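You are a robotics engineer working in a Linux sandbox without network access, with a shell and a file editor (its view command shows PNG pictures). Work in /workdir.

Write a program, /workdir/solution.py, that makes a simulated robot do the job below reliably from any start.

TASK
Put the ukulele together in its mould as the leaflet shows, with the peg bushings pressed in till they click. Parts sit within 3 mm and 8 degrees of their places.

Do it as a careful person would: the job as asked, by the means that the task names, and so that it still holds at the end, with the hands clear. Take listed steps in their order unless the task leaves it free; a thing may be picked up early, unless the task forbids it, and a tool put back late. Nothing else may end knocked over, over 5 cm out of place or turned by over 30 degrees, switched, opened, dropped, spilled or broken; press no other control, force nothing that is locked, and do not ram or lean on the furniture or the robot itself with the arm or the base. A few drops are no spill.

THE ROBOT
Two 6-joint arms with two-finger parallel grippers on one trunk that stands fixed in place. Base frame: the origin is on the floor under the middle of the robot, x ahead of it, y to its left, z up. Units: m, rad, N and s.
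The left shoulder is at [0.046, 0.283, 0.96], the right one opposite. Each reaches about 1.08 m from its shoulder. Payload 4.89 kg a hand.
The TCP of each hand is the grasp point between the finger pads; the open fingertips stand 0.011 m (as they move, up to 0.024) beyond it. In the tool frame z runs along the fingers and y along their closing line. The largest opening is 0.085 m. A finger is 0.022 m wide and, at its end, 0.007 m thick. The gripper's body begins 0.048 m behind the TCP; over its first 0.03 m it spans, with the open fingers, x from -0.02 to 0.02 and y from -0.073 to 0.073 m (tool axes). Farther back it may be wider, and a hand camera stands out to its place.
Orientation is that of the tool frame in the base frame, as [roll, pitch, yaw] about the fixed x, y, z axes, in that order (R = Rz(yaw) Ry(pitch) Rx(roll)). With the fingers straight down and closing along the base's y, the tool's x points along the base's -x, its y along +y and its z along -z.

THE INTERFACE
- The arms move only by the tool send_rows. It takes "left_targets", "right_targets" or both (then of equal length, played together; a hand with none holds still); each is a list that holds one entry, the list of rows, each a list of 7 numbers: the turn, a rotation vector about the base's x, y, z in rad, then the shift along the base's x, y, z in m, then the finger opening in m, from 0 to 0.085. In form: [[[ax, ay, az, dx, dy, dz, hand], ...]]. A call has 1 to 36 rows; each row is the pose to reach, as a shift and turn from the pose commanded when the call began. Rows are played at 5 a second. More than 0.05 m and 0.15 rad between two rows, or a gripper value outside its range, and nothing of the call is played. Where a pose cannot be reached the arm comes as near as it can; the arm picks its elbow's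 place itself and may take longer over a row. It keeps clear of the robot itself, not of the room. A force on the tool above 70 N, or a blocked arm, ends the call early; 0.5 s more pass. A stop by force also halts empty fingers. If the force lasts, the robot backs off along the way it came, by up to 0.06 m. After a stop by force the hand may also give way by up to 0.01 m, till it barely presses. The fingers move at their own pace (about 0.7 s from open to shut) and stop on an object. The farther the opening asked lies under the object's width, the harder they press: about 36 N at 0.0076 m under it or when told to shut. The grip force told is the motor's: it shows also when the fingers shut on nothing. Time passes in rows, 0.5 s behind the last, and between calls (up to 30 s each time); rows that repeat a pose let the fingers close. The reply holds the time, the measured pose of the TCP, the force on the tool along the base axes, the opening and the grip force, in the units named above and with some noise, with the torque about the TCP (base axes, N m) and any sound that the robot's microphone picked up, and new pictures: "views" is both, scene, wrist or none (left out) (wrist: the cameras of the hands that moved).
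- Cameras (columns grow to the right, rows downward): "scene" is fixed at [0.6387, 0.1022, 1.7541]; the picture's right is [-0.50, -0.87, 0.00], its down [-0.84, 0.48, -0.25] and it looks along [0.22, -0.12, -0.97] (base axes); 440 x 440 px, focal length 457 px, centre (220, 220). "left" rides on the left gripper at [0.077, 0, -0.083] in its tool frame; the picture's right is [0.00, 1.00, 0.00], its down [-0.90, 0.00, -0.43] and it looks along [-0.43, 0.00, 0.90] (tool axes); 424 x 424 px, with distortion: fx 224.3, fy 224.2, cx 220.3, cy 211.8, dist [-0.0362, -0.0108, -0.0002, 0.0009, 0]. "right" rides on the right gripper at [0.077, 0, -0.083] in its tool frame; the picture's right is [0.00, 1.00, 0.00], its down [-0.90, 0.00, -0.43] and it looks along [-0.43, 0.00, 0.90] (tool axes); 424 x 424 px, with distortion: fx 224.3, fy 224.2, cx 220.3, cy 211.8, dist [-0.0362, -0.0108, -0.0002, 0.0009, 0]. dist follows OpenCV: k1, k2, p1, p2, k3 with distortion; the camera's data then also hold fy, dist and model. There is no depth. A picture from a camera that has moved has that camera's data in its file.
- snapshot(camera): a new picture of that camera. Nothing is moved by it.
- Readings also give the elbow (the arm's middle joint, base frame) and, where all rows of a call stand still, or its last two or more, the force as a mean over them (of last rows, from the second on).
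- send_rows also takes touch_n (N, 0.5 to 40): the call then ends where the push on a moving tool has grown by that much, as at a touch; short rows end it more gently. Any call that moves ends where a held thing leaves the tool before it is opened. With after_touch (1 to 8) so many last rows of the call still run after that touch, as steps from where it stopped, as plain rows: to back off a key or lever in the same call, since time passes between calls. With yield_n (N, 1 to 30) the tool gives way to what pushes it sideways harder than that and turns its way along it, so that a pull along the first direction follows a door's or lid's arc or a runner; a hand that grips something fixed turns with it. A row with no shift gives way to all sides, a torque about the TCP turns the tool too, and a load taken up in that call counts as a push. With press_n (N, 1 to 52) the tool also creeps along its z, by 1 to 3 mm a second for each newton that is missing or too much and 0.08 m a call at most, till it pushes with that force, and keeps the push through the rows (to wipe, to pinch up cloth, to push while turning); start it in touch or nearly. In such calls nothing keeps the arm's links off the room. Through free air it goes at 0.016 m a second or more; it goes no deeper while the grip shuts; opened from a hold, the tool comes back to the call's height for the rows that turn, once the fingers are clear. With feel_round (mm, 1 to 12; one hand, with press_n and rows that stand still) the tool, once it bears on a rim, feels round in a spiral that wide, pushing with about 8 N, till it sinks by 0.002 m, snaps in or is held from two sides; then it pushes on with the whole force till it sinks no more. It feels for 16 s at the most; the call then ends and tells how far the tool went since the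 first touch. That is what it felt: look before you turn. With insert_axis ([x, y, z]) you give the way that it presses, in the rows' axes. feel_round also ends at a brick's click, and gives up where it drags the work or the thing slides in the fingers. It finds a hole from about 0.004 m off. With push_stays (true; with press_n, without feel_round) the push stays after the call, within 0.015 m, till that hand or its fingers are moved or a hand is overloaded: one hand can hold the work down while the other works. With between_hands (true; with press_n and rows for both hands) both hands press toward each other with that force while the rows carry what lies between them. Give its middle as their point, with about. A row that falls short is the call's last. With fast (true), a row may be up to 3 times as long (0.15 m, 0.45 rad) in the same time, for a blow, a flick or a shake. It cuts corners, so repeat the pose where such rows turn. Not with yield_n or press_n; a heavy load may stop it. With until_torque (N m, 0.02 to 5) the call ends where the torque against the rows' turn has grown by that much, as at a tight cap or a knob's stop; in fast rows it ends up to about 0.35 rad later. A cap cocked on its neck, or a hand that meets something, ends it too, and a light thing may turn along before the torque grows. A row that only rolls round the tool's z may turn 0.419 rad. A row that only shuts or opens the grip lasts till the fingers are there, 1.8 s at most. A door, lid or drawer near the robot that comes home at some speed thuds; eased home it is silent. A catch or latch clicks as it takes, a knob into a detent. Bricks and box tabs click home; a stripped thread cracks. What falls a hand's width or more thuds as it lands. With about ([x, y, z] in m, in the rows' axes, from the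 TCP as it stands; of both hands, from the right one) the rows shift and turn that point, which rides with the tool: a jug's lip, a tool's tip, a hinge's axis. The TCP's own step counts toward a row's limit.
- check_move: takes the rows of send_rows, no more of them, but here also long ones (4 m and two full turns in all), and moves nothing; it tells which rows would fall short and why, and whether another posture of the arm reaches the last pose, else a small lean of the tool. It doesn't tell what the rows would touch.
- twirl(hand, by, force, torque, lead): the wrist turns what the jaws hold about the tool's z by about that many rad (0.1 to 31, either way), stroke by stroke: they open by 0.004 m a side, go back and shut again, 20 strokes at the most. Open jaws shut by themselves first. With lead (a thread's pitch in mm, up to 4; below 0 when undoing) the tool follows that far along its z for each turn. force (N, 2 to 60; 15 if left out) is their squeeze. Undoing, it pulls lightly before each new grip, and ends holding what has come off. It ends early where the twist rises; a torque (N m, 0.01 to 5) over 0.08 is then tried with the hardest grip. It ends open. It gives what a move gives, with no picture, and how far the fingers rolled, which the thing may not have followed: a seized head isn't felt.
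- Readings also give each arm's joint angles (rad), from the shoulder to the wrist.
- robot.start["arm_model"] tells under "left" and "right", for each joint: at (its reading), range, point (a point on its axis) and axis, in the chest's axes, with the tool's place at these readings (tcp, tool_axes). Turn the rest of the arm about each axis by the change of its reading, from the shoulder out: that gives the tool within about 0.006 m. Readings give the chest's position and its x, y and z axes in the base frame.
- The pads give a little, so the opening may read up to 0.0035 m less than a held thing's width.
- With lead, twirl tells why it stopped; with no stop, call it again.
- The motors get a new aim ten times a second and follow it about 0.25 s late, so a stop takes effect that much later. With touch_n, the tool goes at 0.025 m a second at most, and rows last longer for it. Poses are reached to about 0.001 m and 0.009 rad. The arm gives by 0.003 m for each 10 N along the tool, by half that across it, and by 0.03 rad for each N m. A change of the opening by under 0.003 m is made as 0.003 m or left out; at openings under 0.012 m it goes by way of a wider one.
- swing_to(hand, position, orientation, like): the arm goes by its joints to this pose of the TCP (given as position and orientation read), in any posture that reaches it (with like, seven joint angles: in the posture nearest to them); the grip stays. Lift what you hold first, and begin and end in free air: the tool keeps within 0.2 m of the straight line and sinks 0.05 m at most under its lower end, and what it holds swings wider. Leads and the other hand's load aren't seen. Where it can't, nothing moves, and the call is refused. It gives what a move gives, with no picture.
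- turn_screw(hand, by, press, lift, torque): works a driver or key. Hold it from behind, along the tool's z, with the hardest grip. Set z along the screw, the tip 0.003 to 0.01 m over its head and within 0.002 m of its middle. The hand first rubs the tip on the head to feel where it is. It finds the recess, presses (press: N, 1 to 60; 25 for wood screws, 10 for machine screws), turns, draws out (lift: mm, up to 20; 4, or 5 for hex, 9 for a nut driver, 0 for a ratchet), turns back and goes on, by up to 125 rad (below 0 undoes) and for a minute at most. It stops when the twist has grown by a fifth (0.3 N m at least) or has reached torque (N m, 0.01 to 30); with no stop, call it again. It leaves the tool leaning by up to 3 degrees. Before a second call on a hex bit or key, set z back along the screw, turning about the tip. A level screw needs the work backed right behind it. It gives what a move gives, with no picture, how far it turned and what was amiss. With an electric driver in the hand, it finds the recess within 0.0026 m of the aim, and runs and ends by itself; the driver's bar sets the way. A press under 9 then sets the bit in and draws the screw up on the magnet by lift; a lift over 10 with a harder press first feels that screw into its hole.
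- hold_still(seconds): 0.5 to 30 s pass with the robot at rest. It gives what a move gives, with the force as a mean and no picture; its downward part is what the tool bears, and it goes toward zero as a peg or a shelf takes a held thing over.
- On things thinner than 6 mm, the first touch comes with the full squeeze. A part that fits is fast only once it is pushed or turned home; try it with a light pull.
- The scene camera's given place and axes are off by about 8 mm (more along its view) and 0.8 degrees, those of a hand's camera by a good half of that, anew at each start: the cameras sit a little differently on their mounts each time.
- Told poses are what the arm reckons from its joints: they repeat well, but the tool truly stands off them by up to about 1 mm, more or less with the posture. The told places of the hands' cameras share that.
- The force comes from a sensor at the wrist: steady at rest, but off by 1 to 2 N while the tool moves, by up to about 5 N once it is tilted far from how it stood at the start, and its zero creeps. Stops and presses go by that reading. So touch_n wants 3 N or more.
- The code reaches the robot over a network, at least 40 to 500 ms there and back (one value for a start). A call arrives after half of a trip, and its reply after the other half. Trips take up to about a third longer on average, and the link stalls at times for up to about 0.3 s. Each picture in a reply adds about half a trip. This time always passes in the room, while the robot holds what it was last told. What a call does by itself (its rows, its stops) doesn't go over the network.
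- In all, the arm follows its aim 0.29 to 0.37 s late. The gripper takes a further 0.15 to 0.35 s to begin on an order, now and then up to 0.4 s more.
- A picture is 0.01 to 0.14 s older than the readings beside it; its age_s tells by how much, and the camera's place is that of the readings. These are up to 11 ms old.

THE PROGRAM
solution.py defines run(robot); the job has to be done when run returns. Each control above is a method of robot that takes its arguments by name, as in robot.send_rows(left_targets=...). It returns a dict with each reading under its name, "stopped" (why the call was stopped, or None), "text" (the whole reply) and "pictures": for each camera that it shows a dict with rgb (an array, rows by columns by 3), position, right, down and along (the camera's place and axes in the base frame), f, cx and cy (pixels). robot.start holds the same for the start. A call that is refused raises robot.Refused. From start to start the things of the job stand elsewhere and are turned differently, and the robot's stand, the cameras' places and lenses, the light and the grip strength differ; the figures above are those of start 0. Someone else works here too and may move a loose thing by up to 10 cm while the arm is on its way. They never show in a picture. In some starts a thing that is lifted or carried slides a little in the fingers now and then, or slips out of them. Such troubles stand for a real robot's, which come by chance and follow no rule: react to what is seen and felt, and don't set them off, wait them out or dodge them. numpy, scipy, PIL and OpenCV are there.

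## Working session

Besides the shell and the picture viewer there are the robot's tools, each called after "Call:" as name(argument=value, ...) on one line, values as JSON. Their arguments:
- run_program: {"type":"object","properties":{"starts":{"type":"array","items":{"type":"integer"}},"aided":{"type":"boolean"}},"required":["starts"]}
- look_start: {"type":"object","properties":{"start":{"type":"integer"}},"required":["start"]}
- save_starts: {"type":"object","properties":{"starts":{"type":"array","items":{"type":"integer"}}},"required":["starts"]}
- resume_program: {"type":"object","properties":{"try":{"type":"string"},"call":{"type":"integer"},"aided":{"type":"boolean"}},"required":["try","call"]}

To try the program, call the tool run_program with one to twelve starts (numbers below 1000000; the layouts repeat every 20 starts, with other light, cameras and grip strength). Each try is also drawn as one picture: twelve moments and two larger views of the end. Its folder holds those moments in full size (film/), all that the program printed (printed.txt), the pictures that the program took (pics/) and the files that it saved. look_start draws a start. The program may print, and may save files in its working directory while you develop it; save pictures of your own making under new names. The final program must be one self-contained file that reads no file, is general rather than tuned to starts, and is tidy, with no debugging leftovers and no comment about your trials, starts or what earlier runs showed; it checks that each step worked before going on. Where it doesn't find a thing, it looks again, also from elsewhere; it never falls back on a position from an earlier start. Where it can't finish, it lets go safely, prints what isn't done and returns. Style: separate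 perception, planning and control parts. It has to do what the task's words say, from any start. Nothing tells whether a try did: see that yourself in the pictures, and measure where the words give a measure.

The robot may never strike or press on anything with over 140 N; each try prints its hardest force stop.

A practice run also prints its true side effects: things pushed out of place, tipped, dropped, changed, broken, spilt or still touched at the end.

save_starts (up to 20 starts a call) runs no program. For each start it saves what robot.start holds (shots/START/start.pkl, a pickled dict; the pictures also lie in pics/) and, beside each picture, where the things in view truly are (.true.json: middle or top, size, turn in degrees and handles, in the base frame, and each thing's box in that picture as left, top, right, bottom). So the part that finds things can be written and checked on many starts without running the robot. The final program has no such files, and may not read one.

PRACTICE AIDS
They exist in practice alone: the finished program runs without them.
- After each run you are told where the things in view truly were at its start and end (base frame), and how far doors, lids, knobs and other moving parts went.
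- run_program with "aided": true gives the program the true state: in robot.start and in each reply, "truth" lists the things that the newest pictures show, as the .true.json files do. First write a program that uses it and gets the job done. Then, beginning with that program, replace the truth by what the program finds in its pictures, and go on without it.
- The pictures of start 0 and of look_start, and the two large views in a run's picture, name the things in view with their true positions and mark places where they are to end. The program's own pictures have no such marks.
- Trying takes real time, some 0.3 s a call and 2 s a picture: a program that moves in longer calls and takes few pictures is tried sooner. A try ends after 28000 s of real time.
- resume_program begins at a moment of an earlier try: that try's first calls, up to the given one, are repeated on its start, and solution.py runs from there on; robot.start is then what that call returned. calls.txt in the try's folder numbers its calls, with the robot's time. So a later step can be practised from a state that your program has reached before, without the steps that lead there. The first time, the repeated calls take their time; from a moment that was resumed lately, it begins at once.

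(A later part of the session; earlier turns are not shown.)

```bash
cd /workdir; cat dev/build.sh dev/ed.py dev/x3.py dev/rec.py dev/tr.sh dev/sh.py dev/b7.py dev/b8.py
```

```text
#!/bin/bash
# build.sh [experiment.py] : concatenates src into solution.py; an experiment file replaces run()
cd /workdir/dev; if [ -n "$1" ]; then cat src/*.py rec.py "$@"; else cat src/*.py; fi > ../solution.py; python -m py_compile ../solution.py && rm -rf ../__pycache__; wc -l ../solution.py
def sub(f,a,b,n=1):
    f='/workdir/dev/src/'+f if '/' not in f else f
    s=open(f).read(); assert s.count(a)==n,(f,a,s.count(a)); open(f,'w').write(s.replace(a,b))
STATE = None; FIRST = 0; LAST = 2
def run(robot):
    try:
        robot, job = begin(robot, STATE)
        for k, step in list(enumerate(leaflet()))[FIRST:LAST]:
            checkpoint(robot, job, k); say('STEP', k, step.kind.name, 'call', robot.n, 't', robot.t)
            try:
                job.do(step)
            except Trouble as e:
                say('TROUBLE', e); print('TROUBLE', k, e)
                arm = job.arms[job.working]
                if job.hold is None and not isinstance(e, Lost) or 'place' not in str(e): break
            finally:
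                flush('fit%02d' % k)
    except Exception:
        traceback.print_exc()
    robot.save()


# ---- dev: recorder, state, overlays
import pickle, time, traceback, os, sys
from PIL import Image, ImageDraw
np.set_printoptions(suppress=True, linewidth=200, precision=2)
class Recorder:
    def __init__(self, robot, base=0):
        self.robot, self.start, self.Refused, self.log, self.base, self.t = robot, robot.start, robot.Refused, [], base, 0
    def __getattr__(self, name):
        def call(**kw):
            reply = getattr(self.robot, name)(**kw)
            self.log.append((name, kw, reply)); self.t = reply.get('t', self.t)
            extra = [l for l in reply['text'].split('\n') if not l.startswith(('t:', 'left', 'right', 'chest')) and l.strip()]
            extra = [l for l in extra if 'as much as was asked' not in l and 'picture' not in l.lower()]
            if extra and name != 'snapshot': say('   !', ' '.join(extra)[:300])
            return reply
        return call
    @property
    def n(self): return self.base + len(self.log)
    def save(self):
        pickle.dump((self.start, self.log), open('log.pkl', 'wb'))
OUT = []
def say(*a):
    line = ' '.join(str(x) for x in a); OUT.append(line); open('trace.txt', 'a').write(line + '\n')
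KINDS = {k.name: k for k in Bench.SEARCH_ORDER + [MOULD]}
def pack(o):
    if isinstance(o, Kind): return ('#kind', o.name)
    if isinstance(o, Recorder): return ('#robot',)
    if type(o).__name__ in ('Pose', 'Arm', 'Kinematics', 'Bench', 'Thing', 'Job'):
        return ('#obj', type(o).__name__, {k: pack(v) for k, v in o.__dict__.items() if k not in ('reply', 'hold')})
    if isinstance(o, dict): return {k: pack(v) for k, v in o.items()}
    if isinstance(o, list): return [pack(v) for v in o]
    return o
def unpack(o, robot):
    if isinstance(o, tuple) and o and isinstance(o[0], str) and o[0].startswith('#'):
        if o[0] == '#kind': return KINDS[o[1]]
        if o[0] == '#robot': return robot
        x = object.__new__(globals()[o[1]]); x.hold = None; x.free_moves = 0
        x.__dict__.update({k: unpack(v, robot) for k, v in o[2].items()})
        if o[1] == 'Job': x.models = {s: a.model for s, a in x.arms.items()}
        return x
    if isinstance(o, dict): return {k: unpack(v, robot) for k, v in o.items()}
    if isinstance(o, list): return [unpack(v, robot) for v in o]
    return o
FITS = []
def overlay_image(pic, shape, pose, size=330):
    placed = pic.camera.inv @ pose; e = shape(placed.inv.p); al = pic.pixels(placed(e.point))
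    al = al[np.all((al > 0) & (al < 424), 1)]
    e = e.only(pic.shows(pic.pixels(placed(e.point)))); at = np.zeros((0, 2)); ok = []
    if len(e.point):
        at, n = pic.normals(e, placed); off, w = pic.find_edges(at, n, e.tint, 1.5); ok = (abs(off) < .8) & (w > .2)
    if not len(al): al = np.array([[0, 0], [423, 423.]])
    c, r = (al.min(0) + al.max(0)) / 2, max(np.ptp(al, axis=0).max() / 2 + 8, 26); s = size / (2 * r)
    M = np.array([[s, 0, size / 2 - s * c[0]], [0, s, size / 2 - s * c[1]]])
    o = cv2.warpAffine(pic.rgb, M, (size, size), flags=cv2.INTER_CUBIC)
    im = Image.fromarray((255 * (np.clip(o, 0, 255) / 255) ** .7).astype(np.uint8)); d = ImageDraw.Draw(im)
    for p, k in zip(at @ M[:, :2].T + M[:, 2], ok): d.ellipse([p[0] - 1, p[1] - 1, p[0] + 1, p[1] + 1], fill=(0, 255, 255) if k else (255, 0, 255))
    return im
_refit = refit
def refit(shape, pose, pivot, pictures, prior, spans=(4, 2.5, 1.5, 1.5), start=None):
    out, fit = _refit(shape, pose, pivot, pictures, prior, spans, start)
    who = sys._getframe(1).f_code.co_name
    if who.startswith(('measure', 'relocate')):
        say('  ', who, fit.values * 1e3, 'sd', fit.spread * 1e3, 'm%.2f n%d' % (fit.match, fit.seen))
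        for pic in pictures:
            im = overlay_image(pic, shape, out); ImageDraw.Draw(im).text((2, 2), '%s %.2f' % (who, fit.match), fill='yellow'); FITS.append(im)
    return out, fit
def flush(name):
    if FITS:
        M = Image.new('RGB', (330 * min(len(FITS), 5), 330 * ((len(FITS) + 4) // 5)))
        for k, im in enumerate(FITS): M.paste(im, (330 * (k % 5), 330 * (k // 5)))
        M.save(name + '.png'); FITS.clear()
_feel, _settle, _fingers = Arm.feel, Arm.settle, Arm.fingers
def feel(self, step, force=3.0, pace=0.004):
    p = self.pose; r = _feel(self, step, force, pace)
    say('   feel', force, 'asked %.1f' % (step[2] * 1e3), 'went', (self.pose.p - p.p) * 1e3, r, 'F', self.force, 'w', self.opening); return r
def settle(self, target, keys, play, along=None):
    n = self.robot.n; _settle(self, target, keys, play, along)
    say('   settle', self.robot.n - n, ((self.pose(keys) - target(keys)) * 1e3).ravel())
def fingers(self, opening):
    _fingers(self, opening); say('   fingers', round(opening * 1e3, 1), self.opening * 1e3, 'F', self.force)
Arm.feel, Arm.settle, Arm.fingers = feel, settle, fingers
def begin(robot, state=None):
    robot = Recorder(robot)
    if state:
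        n, o = pickle.load(open(state, 'rb')); robot.base = n
        return robot, unpack(o, robot)
    job = Job(robot); job.survey()
    say('missing', [k.name for k in Bench.SEARCH_ORDER if job.bench.missing(k)])
    return robot, job
def checkpoint(robot, job, k):
    pickle.dump((robot.n, pack(job)), open('state%02d.pkl' % k, 'wb'))
_round = Arm.feel_round
def feel_round(self, *a, **k):
    p = self.pose; t = self.robot.t; _round(self, *a, **k); say('   round', a, 'went', (self.pose.p - p.p) * 1e3, 'F', self.force, 'dt %.1f' % (self.robot.t - t))
Arm.feel_round = feel_round
_push = Arm.push
def push(self, *a, **k):
    p = self.pose; r = _push(self, *a, **k); say('   push', a, 'went', (self.pose.p - p.p) * 1e3, 'F', self.force, r); return r
Arm.push = push
_lower = Job.lower
def lower(self, step, seat, width):
    r = _lower(self, step, seat, width); say('   lower', r, seat.inv(self.hold.pose.p) * 1e3); return r
Job.lower = lower

def gd(g, pose):
    T = pose @ g.tool; return '%s %s w%d lean%.0f az%.0f' % ('A' if T.R[2, 0] > 0 else 'B', np.round(g.pinch.point[:2]), g.pinch.width, np.degrees(np.arccos(-T.R[2, 2])), np.degrees(bearing(T.R[:, 2])))
def pd(t): return '%s %s yaw%.1f up%s' % (t.kind.name, (t.middle * 1e3).round(1), np.degrees(bearing(t.pose.R[:, 1])) - 90, t.pose.R[2].round(2))
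_fit = Job.fit
def fit(self, step, thing, host, plan):
    say('  plan', plan.side, pd(thing), '|', gd(plan.fetch or plan.grip, thing.pose), '|', gd(plan.grip, plan.seat), 'call', self.robot.n); _fit(self, step, thing, host, plan)
Job.fit = fit
_look_for = Job.look_for
def look_for(self, kind, around):
    _look_for(self, kind, around); say('   look_for', around * 1e3, [pd(t) for t in self.bench.of_kind(kind, False)])
Job.look_for = look_for
_ferry, _shove = Job.ferry, Job.shove
def td(T): return 'lean%.0f az%.0f' % (np.degrees(np.arccos(-T.R[2, 2])), np.degrees(bearing(T.R[:, 2])))
def ferry(self, arm, brace, plan):
    say('  ferry', pd(brace), td(plan.tool), 'roll%.0f' % np.degrees(np.arcsin(abs(plan.tool.R[2, 1]))), 'call', self.robot.n); _ferry(self, arm, brace, plan)
def shove(self, arm, brace, poses):
    say('  shove', pd(brace), td(poses[0]), (poses[-1].p - poses[0].p) * 1e3, 'call', self.robot.n); _shove(self, arm, brace, poses)
Job.ferry, Job.shove = ferry, shove
#!/bin/bash
# tr.sh pattern [run]: greps the traces of the newest run
cd /workdir/runs; n=${2:-$(ls -d 0*/ | tail -1 | cut -c1-3)}; for d in ${n}_*; do echo "== $d"; grep -E "$1" $d/trace.txt | sed -E 's/ +/ /g; s/up\[[^]]*\]//; s/sd \[[^]]*\]//' | cut -c1-${W:-130}; done
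import sys,glob
from PIL import Image,ImageDraw
import numpy as np
run=sys.argv[1]; fs=sorted(glob.glob(f'/workdir/runs/{run}/pics/*.png')); fs=eval('fs['+sys.argv[2]+']') if ':' in sys.argv[2] else [fs[int(i)] for i in sys.argv[2].split(',')]
crop=eval(sys.argv[3]) if len(sys.argv)>3 else (0,0,424,424); S=int(sys.argv[4]) if len(sys.argv)>4 else 330; n=1320//S; H=S*(crop[3]-crop[1])//(crop[2]-crop[0])
M=Image.new('RGB',(S*min(n,len(fs)),H*((len(fs)+n-1)//n)))
for k,f in enumerate(fs):
    im=Image.open(f).convert('RGB').crop(crop).resize((S,H),Image.BICUBIC); im=Image.fromarray((255*(np.array(im)/255)**.8).astype(np.uint8)); ImageDraw.Draw(im).text((2,2),f.split('/')[-1][:-4],fill='yellow'); M.paste(im,(S*(k%n),H*(k//n)))
M.save('/workdir/v/a.png')
from b1 import *
base=loadjob('/workdir/runs/016_start22/state02.pkl')
def setup(s):
    st=pickle.load(open(f'/workdir/shots/{s}/start.pkl','rb')); models={k:Kinematics(st,k) for k in ('left','right')}
    b=Bench(base.bench.mould); b.things=[t for t in base.bench.things if t.kind not in BRACES]
    for n,t in braces(s).items():
        K=KINDS[n]; R=turn(Z*t['yaw']*DEG)
        if t['tilt']==90: R=R@turn(Y*np.pi/2)
        elif t['tilt']: R=R@turn(X*t['tilt']*DEG*(-1 if t['centre'][1]>.114 else 1))
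        b.things.append(Thing(K,Pose(np.array(t['centre'])-R@K.middle,R)))
    return b,models
def gd(g,pose):
    T=pose@g.tool; return '%s y%d w%d lean%.0f az%.0f'%('A' if T.R[2,0]>0 else 'B',g.pinch.point[1],g.pinch.width,np.degrees(np.arccos(-T.R[2,2])),np.degrees(bearing(T.R[:,2])))
if __name__=='__main__':
  for s in range(20):
    b,models=setup(s); row=f'{s}'
    for step in leaflet()[:2]:
        th=b.of_kind(step.kind,False)[0]; t0=time.time(); p=Planner(b,models,th,step,b.mould).plan(); t1=time.time(); S=plan_stroke(b,models['left'],th)
        row+=f' | {p and p.side} {t1-t0:.1f}s '+('None' if S is None else 'lean%.0f az%.0f'%(np.degrees(np.arccos(-S[0].R[2,2])),np.degrees(bearing(S[0].R[:,2]))))
        th.pose=b.mould@step.seat; th.seated=True
    print(row)
  b,models=setup(2)
  for step in leaflet()[:2]:
    th=b.of_kind(step.kind,False)[0]
    for flat in (0,1):
      for yaw in (18,26):
        R=turn(Z*yaw*DEG)@turn(Y*np.pi/2*flat); th.pose=standing(th.kind,b.floor,R).shifted(np.array([.963,.359,0])-R[:,1]*(th.kind.radius-.028))
        t0=time.time(); p=Planner(b,models,th,step,b.mould).plan()
        print(th.kind.name,flat,yaw,p and (p.side,gd(p.fetch or p.grip,th.pose),gd(p.grip,p.seat)),'%.1fs'%(time.time()-t0))
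    th.pose=b.mould@step.seat; th.seated=True
from b7 import *
def td(T): return 'lean%.0f az%.0f'%(np.degrees(np.arccos(-T.R[2,2])),np.degrees(bearing(T.R[:,2])))
for s in range(20):
    b,models=setup(s); row=f'{s}'; m=models['left']
    for step in leaflet()[:2]:
        th=b.of_kind(step.kind,False)[0]; row+=' || '
        for k in range(6):
            t0=time.time(); F=plan_ferry(b,m,th); fr,half=lying_frame(th.kind,th.pose)
            if F:
                L=fr.inv@F.tool; roll=np.arcsin(abs(L.R[2,1])); bite=(half-L([-.011,-np.sign(L.R[0,1])*F.opening/2,fingertip(F.opening)]))@turn(-Y*roll)[:,2]
                row+='F roll%.0f y%.0f w%.1f bite%.1f %s'%(np.degrees(roll),L.p[1]*1e3,F.opening*1e3,bite*1e3,td(F.tool)); break
            S=plan_shove(b,m,th)
            if not S: row+='NONE'; break
            tail=fr(half*(0,-1,0)); head=fr(half*(0,1,0)); cs=np.array([(-.011,y,fingertip(0)) for y in (-.007,.007)]); c=cs[np.argmax(cs@S[-1].R[1])]; end=S[-1](c); dep=tail[2]+half[2]-end[2]; end=end+S[-1].R[:,2]*dep/S[-1].R[2,2]; end[2]=tail[2]
            head=end+unit((head-tail)*(1,1,0))*2*half[1]
            if head[0]<.995+half[0]: head[0]=.995+half[0]
            if half[2]*2<end[2]-b.floor: head[2]=end[2]=b.floor+half[2]
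            yaw=bearing(head-end)-np.pi/2; th.pose=rested(th.kind,Pose.level((head+end)/2,yaw)@fr.inv@th.pose,Relief(b.floor,b.pieces(without=th)))
            row+='S(%s d%.1f ->%.0f,%.0f y%.0f %.0fs) '%(td(S[0]),dep*1e3,end[0]*1e3,end[1]*1e3,np.degrees(yaw),time.time()-t0)
        th.pose=b.mould@step.seat; th.seated=True
    print(row)
```

```bash
cd /workdir/dev/src; wc *.py; cat s_arm.py p_braces.py
```

```text
  105   345  3030 a_base.py
  169   870  7021 c_edges.py
   56   412  2405 d_hand.py
  272  1811 13556 e_kit.py
  158   923  7569 f_picture.py
  124   794  6524 g_search.py
  208  1249 10103 h_bench.py
  100   598  4620 m_kinematics.py
   54   295  2327 n_relief.py
  185  1010  8181 o_grips.py
  103   732  5101 p_braces.py
  143   736  6897 s_arm.py
  345  1605 15371 t_job.py
 2022 11380 92705 total


# ======================================================================================
# Control
# ======================================================================================

class Trouble(Exception):
    """A step did not go as planned."""


class Lost(Trouble):
    """A part is not where it should be."""


class Arm:
    """One arm with its gripper and camera."""

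    def __init__(self, robot, side):
        self.robot, self.side = robot, side
        self.offset = np.zeros(3)
        self.model = Kinematics(robot.start, side)
        self.read(robot.start)
        self.mount = self.told_mount = self.pose.inv @ told_pose(robot.start["pictures"][side])
        self.aim, self.asked = self.pose, min(self.opening, WIDEST)
        self.free_moves = 0
        self.dice = np.random.default_rng(0)

    def correct(self, offset):
        """Adds the offset to all readings, so that both arms agree on where things are."""
        self.offset = self.offset + offset
        self.pose, self.aim = self.pose.shifted(offset), self.aim.shifted(offset)

    def read(self, reply):
        R = Rotation.from_euler("xyz", reply[f"{self.side}_orientation"]).as_matrix()
        self.pose = Pose(reply[f"{self.side}_position"] + self.offset, R)
        self.opening = reply[f"{self.side}_gripper_width"]
        self.force = np.array(reply[f"{self.side}_force"])
        self.reply = reply

    def play(self, poses, **options):
        """Sends the poses as rows. Returns why the arm stopped early, or None."""
        for first in range(0, len(poses), 36):
            part = poses[first:first + 36]
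            rows = [[*map(float, turn_vector(pose.R @ self.aim.R.T)), *map(float, pose.p - self.aim.p),
                     float(self.asked)] for pose in part]
            self.read(self.robot.send_rows(**{f"{self.side}_targets": [rows]}, **options))
            stopped = self.reply["stopped"]
            if stopped and "row's line" in stopped:
                way = unit(part[-1].p - self.aim.p)
                self.aim = self.aim.shifted(way * (way @ (self.pose.p - self.aim.p)))
            else:
                self.aim = self.pose if stopped or "press_n" in options else part[-1]
            if stopped or "press_n" in options:
                self.free_moves = 0
            if stopped and "left the tool" in stopped:
                raise Lost("the part slipped out of the fingers")
            if stopped:
                return stopped
        return None

    def move(self, poses, rest=1):
        """Moves through free air. Where the arm comes to rest shows what it truly aims at."""
        stopped = self.play(poses + poses[-1:] * rest)
        if stopped:
            raise Trouble(stopped)
        distance, angle = self.aim.apart(self.pose)
        self.free_moves = 1 if distance > 1.3 * MM or angle > 0.7 * DEG else min(self.free_moves + 1, 8)
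        self.aim = self.aim.toward(self.pose, 1 / self.free_moves)

    def go(self, target, pace=0.03):
        self.move(straight(self.aim, target, pace))

    def sidle(self, target):
        """Goes to a pose near by: up, across and down."""
        level = max(self.aim.p[2], target.p[2])
        first, last = self.aim.at_height(level), target.at_height(level)
        rise = straight(self.aim, first, 0.008) + [first] if level > self.aim.p[2] + MM else []
        sink = [last] + straight(last, target, 0.012) if level > target.p[2] + 3 * MM else [target]
        self.move(rise + straight(first, last, 0.02) + sink)

    def bulk(self, load=()):
        """Points on the hand, as wide as it is and as it will be, and on what it holds."""
        openings = {round(self.opening / MM), round(max(self.asked, self.opening * bool(len(load))) / MM)}
        return np.concatenate([*(part for opening in openings for part in hand_cloud(opening)),
                               np.reshape(load, (-1, 3))])

    def fly(self, target, relief, load=(), lift=0.0):
        """Goes to the target over everything, after a slow lift; 'load' is what the hand holds."""
        start = self.aim.shifted(Z * lift)
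        self.move(straight(self.aim, start, 0.007) * (lift > 0) + safe_route(self.model, relief, start, target, self.bulk(load)))

    def settle(self, target, keys, play, along=None):
        """Brings the keys, points in the tool frame, within play of their places, seen from above.

        The motors stop anywhere within half a millimetre of their aim, so the arm steps aside
        and back till it stops well. With 'along', only the miss in that direction counts.
        """
        counted = np.diag([1.0, 1, 0]) if along is None else np.outer(along, along)
        for attempt in range(8):
            misses = (self.pose(keys) - target(keys)) @ counted
            allowed = play * (1 + attempt / 8)
            if np.linalg.norm(misses, axis=1).max() < allowed:
                return
            if np.linalg.norm(misses - misses.mean(0), axis=1).max() > 0.55 * allowed:
                spin = -np.sign(self.model.posture(target)[5]) * self.dice.uniform(0.015, 0.03)
                self.move([Pose(target.p, turn(Z * spin) @ target.R), target], rest=0)
            else:
                aim = Pose(target(keys).mean(0) - self.pose.R @ keys.mean(0), self.aim.R)
                aside = heading(self.dice.uniform(0, 2 * np.pi)) if along is None else along * self.dice.choice((-1, 1))
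                self.move([aim.shifted(aside * self.dice.uniform(1.5, 2.5) * MM), aim], rest=0)

    def feel(self, step, force=3.0, pace=0.004):
        """Moves by step till the tool meets something. Returns whether it did."""
        stopped = self.play(straight(self.aim, self.aim.shifted(step), pace), touch_n=force)
        if stopped and "as much as was asked" not in stopped:
            raise Trouble(stopped)
        return bool(stopped)

    def push(self, force, rows):
        """Presses straight down for so many rows. Returns what was heard."""
        aim = self.aim
        self.play([aim] * rows, press_n=force, insert_axis=[0, 0, -1])
        self.aim = aim.at_height(self.pose.p[2])
        return self.reply.get("heard") or ""

    def ease_off(self):
        """Takes back a push, which leaves the arm aiming deeper than it stands."""
        self.push(1, 9)

    def feel_round(self, width_mm, force=8.0):
        """Searches for a hole from where the tool bears on its rim."""
        self.play([self.aim] * 2, press_n=force, feel_round=width_mm, insert_axis=[0, 0, -1])

    def fingers(self, opening):
        self.asked = float(np.clip(opening, 0, WIDEST))
        self.play([self.aim] * 2)

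    def look(self):
        shot = self.robot.snapshot(camera=self.side)["pictures"][self.side]
        self.pose = told_pose(shot).shifted(self.offset) @ self.told_mount.inv
        picture = Picture(shot, None, self.pose, self.opening)
        picture.aim(self.mount)
        return picture


# The braces lie too far off for a square grip, so they are first brought to the free bench beyond
# the mould's head. This is the place there for a brace's near end, in the mould's frame.
LANDING = Pose.level(np.array([-388, 5, 0]) * MM, np.pi / 2 + 24 * DEG)
SHOVE_GOAL = -330 * MM


@dataclass
class Ferry:
    """A slanted grip on a brace: where the tool takes it and where it sets it down."""
    tool: Pose
    opening: float
    landing: Pose


def plan_ferry(bench, model, brace):
    """The least slanted grip that has a good bite on the brace, or None."""
    relief = Relief(bench.floor, bench.pieces(without=brace))
    frame, half = lying_frame(brace.kind, brace.pose)
    landed = bench.mould @ LANDING @ Pose(half * (0, -1, 1))
    best, lowest = None, np.inf
    for along, lean in product(np.arange(half[1] - 0.009, 0, -0.008), np.arange(0, 41, 8) * DEG):
        for roll in np.arange(0, 36) * DEG:
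            local, opening, bite = slanted(half, along, lean, roll, -3 * MM)
            if model.reaches(tool := frame @ local, tool.shifted(way_out(tool) * 0.02)):
                break
        else:
            continue
        rise = max(0.0, 1.0 * MM - relief.clearance(tool(hand_cloud(round(opening / MM))[0]), 1))
        local, opening, bite = slanted(half, along, lean, roll, rise - 3 * MM)
        spare = bite / MM - 2 - roll / (8 * DEG)
        cost = roll / (10 * DEG) - min(spare, 3)
        tool, landing = frame @ local, landed @ Pose(R=turn(Y * roll)) @ local
        landing = clear_of(relief, landing, hand_cloud(round(opening / MM))[0], 0.5 * MM)
        if (spare > 0 and cost < lowest and model.reaches(tool, landing.shifted(Z * 0.02))
                and all(fits(pose, (opening,), relief, relief) for pose in (tool, landing))):
            best, lowest = Ferry(tool, opening, landing), cost
    return best


def slanted(half, along, lean, roll, rise):
    """A rolled tool in a brace's lying frame, its opening, and how far the upper pad overlaps the brace.

    The lower pad's tip stands by 'rise' above the brace's underside.
    """
    gap, rolled = 1.8 * MM, turn(-Y * roll)
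    R = rolled @ leaning(-np.pi / 2, lean)
    corner = np.array([-half[0] - gap - min(rise, 0) * np.tan(roll), along, rise - half[2]])
    across, _, bite = (half - corner) @ rolled
    opening = max(across + gap, 0.0125)
    return Pose(corner - R @ [-FINGER_WIDTH / 2, -np.sign(R[0, 1]) * opening / 2, fingertip(opening)], R), opening, bite


def strokes(bench, brace):
    """Ways to move a brace with a fingertip, best first, as (starts, way, length, depths).

    A brace beyond the rack's middle is pulled round by its end. Any other is pushed lengthwise from
    behind or, where there is no room for that, dragged by its top.
    """
    frame, half = lying_frame(brace.kind, brace.pose)
    across, along = unit(frame.R.T[:2] * (1, 1, 0))
    if bench.mould.inv(frame.p)[1] > 0.09:
        return [([frame(half - Y * 0.008)], -across, 0.032, (4 * MM, 2.5 * MM))]
    tail = frame(half * (0, -1, 1))
    length = np.clip(bench.mould.inv(tail)[0] - 2 * half[1] - SHOVE_GOAL, 0.03, 0.12)
    tops = tail + np.outer(np.arange(0.008, 2 * half[1], 0.012), frame.R[:, 1])
    return [([tail], along, length, (4 * MM, 2.5 * MM)), (tops, along, length, (1.5 * MM,))]


def plan_shove(bench, model, brace):
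    """The poses of the longest stroke by which the shut fingers move a brace nearer, or None."""
    relief, own = Relief(bench.floor, bench.pieces(without=brace)), Relief(bench.floor, brace.pieces)
    for starts, way, length, depths in strokes(bench, brace):
        best = []
        for start, depth, spin, azimuth in product(starts, depths, (0, -20, -40, -60), (-15, -30, -45, -60)):
            points = start + np.outer(np.arange(0, length, 0.004), way)
            poses = list(takewhile(lambda pose: fits(pose, (0,), relief, relief, room=2),
                                   shoving(model, points, azimuth * DEG, spin * DEG, depth)))
            if len(poses) > len(best) + 2:
                backs = [poses[0].shifted(-way * back) for back in np.arange(0, 12, 0.5) * MM]
                behind = [pose for pose in backs if len(starts) > 1 or own.clearance(pose(hand_cloud(0)[0]), 2) > 0]
                if behind and fits(behind[0], (0,), relief, relief, room=2):
                    best = behind[:1] + poses[1:]
        if len(best) > 5:
            return best
    return None


def shoving(model, points, azimuth, spin, depth):
    """Tool poses, as steep as the reach allows, whose foremost corner hangs a depth under each point."""
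    corners = np.array([(-FINGER_WIDTH / 2, y, fingertip(0)) for y in (-0.007, 0.007)])
    leans = np.arange(10, 50) * DEG
    for point in points:
        for lean in leans:
            R = leaning(azimuth, lean) @ turn(Z * spin)
            pose = Pose(point - R @ corners[np.argmax(corners @ R[1])] - R[:, 2] * depth / R[2, 2], R)
            if model.reaches(pose, pose.shifted(X * 5 * MM)):
                break
        else:
            return
        leans = lean + np.arange(-2, 3) * DEG
        yield pose
```

```bash
cd /workdir/dev/src; cat t_job.py
```

```text
@dataclass
class Hold:
    """A part in a hand."""
    arm: Arm
    thing: Thing
    grip: Grip

    @property
    def pose(self):
        return self.arm.pose @ self.grip.tool.inv

    @property
    def load(self):
        return self.grip.tool.inv(part_cloud(self.thing.kind))


HOVER = 2.5
SURVEY = {"left": [(-280, -190), (-270, 10), (-125, 60), (30, 0), (-70, -200)],
          "right": [(190, -190), (175, 10), (55, -10), (50, -215)]}


class Job:
    """The assembly, step by step."""

    def __init__(self, robot):
        self.robot = robot
        self.arms = {side: Arm(robot, side) for side in ("left", "right")}
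        self.models = {side: arm.model for side, arm in self.arms.items()}
        self.bench = self.working = self.hold = None

    # ---- getting about

    def relief(self, floor=0.0):
        return Relief(self.bench.floor + floor, self.bench.pieces(without=self.hold and self.hold.thing))

    def airspace(self):
        """What a hand has to clear in passing; things that are not of the kit count as 6 cm high."""
        return self.relief(0.06)

    def hover(self, arm, pose):
        """Flies the empty hand to the pose, or as near to it as is clear and in reach."""
        arm.fly(arm.model.in_reach(clear_of(self.relief(), pose, arm.bulk(), 0.011)), self.airspace())

    def park(self, arm):
        spot_below = np.r_[arm.model.base[:2] + (0.55, 0), self.bench.floor + 0.04]
        arm.fly(vantage(arm.model, spot_below, 0.3), self.airspace())

    def use(self, side):
        """Clears the bench for this arm."""
        if self.working not in (None, side):
            self.park(self.arms[self.working])
        self.working = side
        return self.arms[side]

    def view(self, side, point, distance):
        arm = self.use(side)
        self.hover(arm, vantage(arm.model, point, distance))
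        return arm.look()

    def survey(self):
        """Finds the mould, calibrates both hand cameras on it, and finds the parts."""
        scene = self.robot.start["pictures"]["scene"]
        self.bench = Bench(find_mould(Picture(scene, told_pose(scene)))[0])
        pictures = []
        for side, arm in self.arms.items():
            views = [self.view(side, self.bench.mould(np.array([u, v, 25]) * MM), 0.23) for u, v in SURVEY[side]]
            arm.mount, mould, _ = calibrate(views, self.bench.mould)
            if not pictures:
                self.bench = Bench(mould)
            arm.correct(self.bench.mould.p - mould.p)
            arm.model.floor = self.bench.floor
            for picture in views:
                picture.tool = picture.tool.shifted(arm.offset)
                picture.aim(arm.mount)
            pictures += views
        self.bench.take_stock(pictures)

    def look_for(self, kind, around):
        """Looks for a missing part, first around a point and then all over the bench."""
        side = "left" if around[1] > -0.08 else "right"
        self.arms[side].asked = WIDEST
        pictures = [self.view(side, around + (X + Y) * step, 0.2) for step in (0.025, -0.045)]
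        self.bench.take_stock(pictures, [kind], around)
        if self.bench.missing(kind):
            pictures += [self.view(side, self.bench.mould(np.array([u, v, 25]) * MM), 0.23) for u, v in SURVEY[side]]
            self.bench.take_stock(pictures, [kind])

    # ---- taking a part

    def look_closely(self, arm, thing, tool):
        """Measures a loose thing once more, from behind the pose that is to take it."""
        pictures = []
        if thing.kind.radius > 0.05:
            self.hover(arm, looking(thing.middle, 0.09 + thing.kind.radius, tool.R))
            pictures.append(arm.look())
        self.hover(arm, stepped_back(tool, 0.015))
        pose = relocate(thing, pictures + [arm.look()], self.bench)
        if pose is None:
            raise Lost(f"the {thing.kind.name} has moved")
        thing.pose = pose

    def ferry(self, arm, brace, plan):
        """Takes a brace aslant and sets it down on the free bench."""
        arm.asked, way = plan.opening, way_out(plan.tool) * 0.016
        arm.sidle(plan.tool.shifted(way))
        if arm.feel(-way):
            arm.go(arm.aim.shifted(Z * 0.7 * MM))
        arm.fingers(0)
        if not 4 * MM < arm.opening < 14 * MM:
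            raise Lost(f"the fingers missed the {brace.kind.name}")
        load = (arm.pose.inv @ brace.pose)(part_cloud(brace.kind))
        arm.fly(plan.landing.shifted(Z * 0.012), self.relief(), load, lift=0.014)
        arm.feel(-Z * 0.018, force=2.5)
        brace.pose = arm.pose @ plan.tool.inv @ brace.pose
        arm.fingers(0.022)
        arm.go(arm.aim.shifted(way), 0.008)

    def shove(self, arm, brace, poses):
        """Pushes a brace along from behind."""
        arm.sidle(poses[0].shifted(Z * 0.012))
        arm.feel(-Z * 0.012)
        arm.play(poses[1:], touch_n=12)
        brace.pose = brace.pose.shifted((arm.pose.p - poses[0].p) * (1, 1, 0))
        arm.go(arm.aim.shifted(Z * 0.015), 0.008)

    def bring_near(self, brace):
        """Brings a brace that lies too far off for a square grip nearer to the free bench."""
        arm = self.use("left")
        for has_looked in (False, True):
            ferry = plan_ferry(self.bench, arm.model, brace)
            shove = None if ferry else plan_shove(self.bench, arm.model, brace)
            if not ferry and not shove:
                raise Lost(f"the {brace.kind.name} is out of reach")
            arm.asked = ferry.opening if ferry else 0.0
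            if not has_looked:
                self.look_closely(arm, brace, ferry.tool if ferry else shove[0])
        if ferry:
            self.ferry(arm, brace, ferry)
        else:
            self.shove(arm, brace, shove)

    def pinch(self, arm, thing, grip):
        """Closes the fingers on the thing."""
        arm.fingers(0)
        if not grip.width - min(3.5 * MM, grip.width / 2) < arm.opening < grip.width + 2.5 * MM:
            raise Lost(f"the fingers missed the {thing.kind.name}")
        self.hold = Hold(arm, thing, Grip(grip.pinch, pinched(grip, thing.pose.inv @ arm.pose)))

    def take(self, arm, thing, grip):
        """Takes a loose thing from above."""
        arm.asked = grip.opening
        self.look_closely(arm, thing, thing.pose @ grip.tool)
        tool = thing.pose @ grip.tool
        arm.sidle(clear_of(self.relief(), tool, arm.bulk(), 5 * MM))
        if arm.feel(tool.p - arm.aim.p, force=4):
            if arm.pose.p[2] > tool.p[2] + 1.5 * MM:
                raise Lost(f"the fingers met something at the {thing.kind.name}")
            arm.go(arm.aim.shifted(Z * 0.7 * MM))
        elif thing.kind.pocket:
            arm.settle(tool, grip.tool.inv(grip.point)[None], 0.25 * MM, along=tool.R[:, 1])
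        self.pinch(arm, thing, grip)

    def hand_over(self, plan):
        """Passes the held part to the other hand."""
        giver, taker, thing = self.hold.arm, self.arms[plan.side], self.hold.thing
        aside = Y * (0.13 if plan.side == "left" else -0.13)
        giver.fly(plan.meeting @ self.hold.grip.tool, self.airspace(), self.hold.load, lift=0.014)
        taker.asked = plan.grip.opening + RELEASE_GAP
        taker.fly(backed(plan.meeting @ plan.grip.tool, 0.05).shifted(aside), self.airspace())
        self.sight()
        thing.pose = self.hold.pose
        tool = thing.pose @ plan.grip.tool
        taker.move(straight(taker.aim, backed(tool, 0.05), 0.03) + straight(backed(tool, 0.05), tool, 0.008))
        self.pinch(taker, thing, plan.grip)
        giver.fingers(giver.opening + 2 * RELEASE_GAP)
        away = backed(giver.aim, 0.05)
        giver.move(straight(giver.aim, away, 0.015) + straight(away, away.shifted(-aside), 0.03))
        self.use(plan.side)

    # ---- putting it in

    def sight(self):
        """Measures how the part sits in the fingers. Returns the picture, with the part hidden."""
        arm, kind, grip = self.hold.arm, self.hold.thing.kind, self.hold.grip
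        picture = arm.look()
        pose = measure_held(picture, kind, self.hold.pose, grip.point)
        if pose is None:
            raise Lost(f"the {kind.name} is not in the fingers")
        self.hold.grip = Grip(grip.pinch, pose.inv @ arm.pose)
        picture.hide(pose, kind.pieces)
        return picture

    def find_seat(self, pictures, step, host, place, thing):
        """The pose that a part should take, as these pictures have it; 'place' is that pose in its host."""
        point = host.pose(place.p)
        for picture in pictures:
            cover(picture, [other for other in self.bench.things if other not in (host, thing)], point[2] + step.sunk * MM)
        shape = step.landmarks or (host.kind.shape if host.kind is MOULD else host.kind.shape.on_any_ground)
        return measure_host(pictures, shape, host.pose, point) @ place

    def lower(self, step, seat, width):
        """Lowers the held part from over its seat. Returns whether it went in."""
        arm, tool = self.hold.arm, seat @ self.hold.grip.tool
        keys = self.hold.grip.tool.inv(np.c_[np.array(step.keys) * MM, np.zeros(len(step.keys))])

        def passing(x, z):
            return tool.shifted((seat.R[:, 0] * x + Z * z) * MM)

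        def is_in():
            return (self.hold.pose.p - seat.p)[2] < (step.early + 1.5) * MM

        over = passing(step.lead_in[0][0] if step.lead_in else 0, step.entry + HOVER)
        arm.sidle(over)
        arm.settle(over, keys, step.play * MM)
        for x, z in step.lead_in:
            if arm.feel(passing(x, z).p - over.p, force=3, pace=0.002):
                return False
            over = passing(x, z)
        depth = step.early if step.drops else -1.5
        arm.feel(Z * (tool.p[2] + depth * MM - over.p[2]), force=3 if step.drops else 4, pace=0.002)
        if not is_in() and step.nudge:
            arm.push(step.nudge, 8)
            if not is_in():
                arm.feel_round(width)
                arm.push(step.nudge, 5)
            arm.ease_off()
        return is_in()

    def jog_in(self, step, seat):
        """Lays a brace on the rim and jogs it sideways till it drops into its notches. Returns whether it did.

        It is laid a little short, so that the far end drops first and can be slid to its notch's back.
        """
        arm, tool = self.hold.arm, seat @ self.hold.grip.tool
        far, aside = ahead(tool), seat.R[:, 0]
        over = tool.shifted((Z * (step.entry + HOVER) - far * 0.9) * MM)
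        arm.sidle(over)
        arm.settle(over, self.hold.grip.tool.inv(np.c_[np.array(step.keys) * MM, np.zeros(2)]), step.play * MM)
        arm.feel(-Z * (HOVER + 0.3) * MM, pace=0.002)
        for _ in range(4):
            arm.fingers(0.009)
            arm.move([arm.aim.shifted(aside * way * MM) for way in (1.3, 2.5, 2.5, 0, -1.3, -2.5, -2.5, 0)])
            arm.fingers(0)
            if arm.opening < 3 * MM:
                return True
            arm.feel(far * 3 * MM, pace=0.001)
        return False

    def insert(self, step, host, place):
        """Carries the held part over its seat and lowers it in. Returns the seat."""
        arm, thing, relief = self.hold.arm, self.hold.thing, self.relief()
        for attempt in range(3):
            pictures = []
            for back, aside in step.views:
                view = stepped_back(host.pose @ place @ self.hold.grip.tool, (step.entry + HOVER) * MM, back * MM)
                view = view.shifted(view.R[:, 1] * -np.sign(view.R[0, 1]) * aside * MM)
                view = clear_of(relief, view, arm.bulk(self.hold.load), 5 * MM)
                if attempt or pictures:
                    arm.sidle(view)
                else:
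                    arm.fly(view, self.airspace(), self.hold.load, lift=0.014)
                pictures.append(self.sight())
            seat = self.find_seat(pictures, step, host, place, thing)
            if self.jog_in(step, seat) if thing.kind in BRACES else self.lower(step, seat, 1 + attempt):
                return seat
        raise Trouble(f"the {thing.kind.name} does not go in")

    def release(self):
        arm = self.hold.arm
        arm.fingers(max(arm.opening + RELEASE_GAP, 0.012))
        self.hold = None

    def press_home(self, arm, seat):
        """Presses on a bushing's flange, a fingertip to each side of the post. Returns whether it clicked."""
        R = arm.aim.R
        edge = np.array([-np.sign(R[2, 0]) * FINGER_WIDTH / 2, 0, fingertip(0.0124)])
        over = Pose(seat(Z * 0.024) - R @ edge, R)
        arm.go(over)
        arm.fingers(0.0075)
        arm.feel(-Z * 0.016)
        if seat.inv(arm.pose(edge))[2] > 0.0125:
            arm.feel_round(2)
        clicked = "snap" in arm.push(34, 9)
        arm.ease_off()
        arm.fingers(0.014)
        arm.go(over)
        return clicked

    def inspect(self, arm, step, host, place, thing):
        """Looks whether the part sits in its seat."""
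        relief, kind = self.relief(), step.kind
        above = clear_of(relief, arm.aim, arm.bulk(), 0.012)
        if kind.radius > 0.05:
            view = looking(thing.middle, 0.08 + kind.radius, above.R)
        else:
            view = stepped_back(above, 0)
        view = arm.model.in_reach(clear_of(relief, view, arm.bulk(), 0.012))
        arm.move(straight(arm.aim, above, 0.015) + [above] + arm.model.route(above, view))
        picture = arm.look()
        around = picture.uncovered()
        around.clear[:] = picture.clear
        around.hide(thing.pose, kind.pieces)
        seat = self.find_seat([around], step, host, place, thing)
        cover(picture, [other for other in self.bench.things if other is not thing], seat(kind.corners)[:, 2].max())
        pose = measure_seated(picture, step, seat)
        if pose is None or np.linalg.norm(pose(kind.corners) - seat(kind.corners), axis=1).max() > 2.5 * MM:
            raise Lost(f"the {kind.name} is not in its place")
        thing.pose = pose

    def fit(self, step, thing, host, plan):
        place = host.pose.inv @ plan.seat
        if plan.fetch:
            self.take(self.use(other_side(plan.side)), thing, plan.fetch)
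            self.hand_over(plan)
        else:
            self.take(self.use(plan.side), thing, plan.grip)
        arm = self.hold.arm
        seat = self.insert(step, host, place)
        self.release()
        thing.pose, thing.seated = seat, True
        if step.kind is BUSHING and not self.press_home(arm, seat):
            raise Trouble("the bushing did not click")
        self.inspect(arm, step, host, place, thing)

    def do(self, step):
        host = self.bench.of_kind(step.host, True)[0]
        for _ in range(8):
            thing = self.bench.of_kind(step.kind, False)[0]
            around = thing.middle
            try:
                if plan := Planner(self.bench, self.models, thing, step, host.pose).plan():
                    return self.fit(step, thing, host, plan)
                if step.kind not in BRACES:
                    raise Trouble(f"there is no way to take the {step.kind.name}")
                self.bring_near(thing)
                around = thing.middle
            except Lost as trouble:
                print(trouble)
                if thing.seated or self.hold:
                    raise
            self.bench.things.remove(thing)
            self.look_for(step.kind, around)
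        raise Trouble(f"the {step.kind.name} is not in")
```

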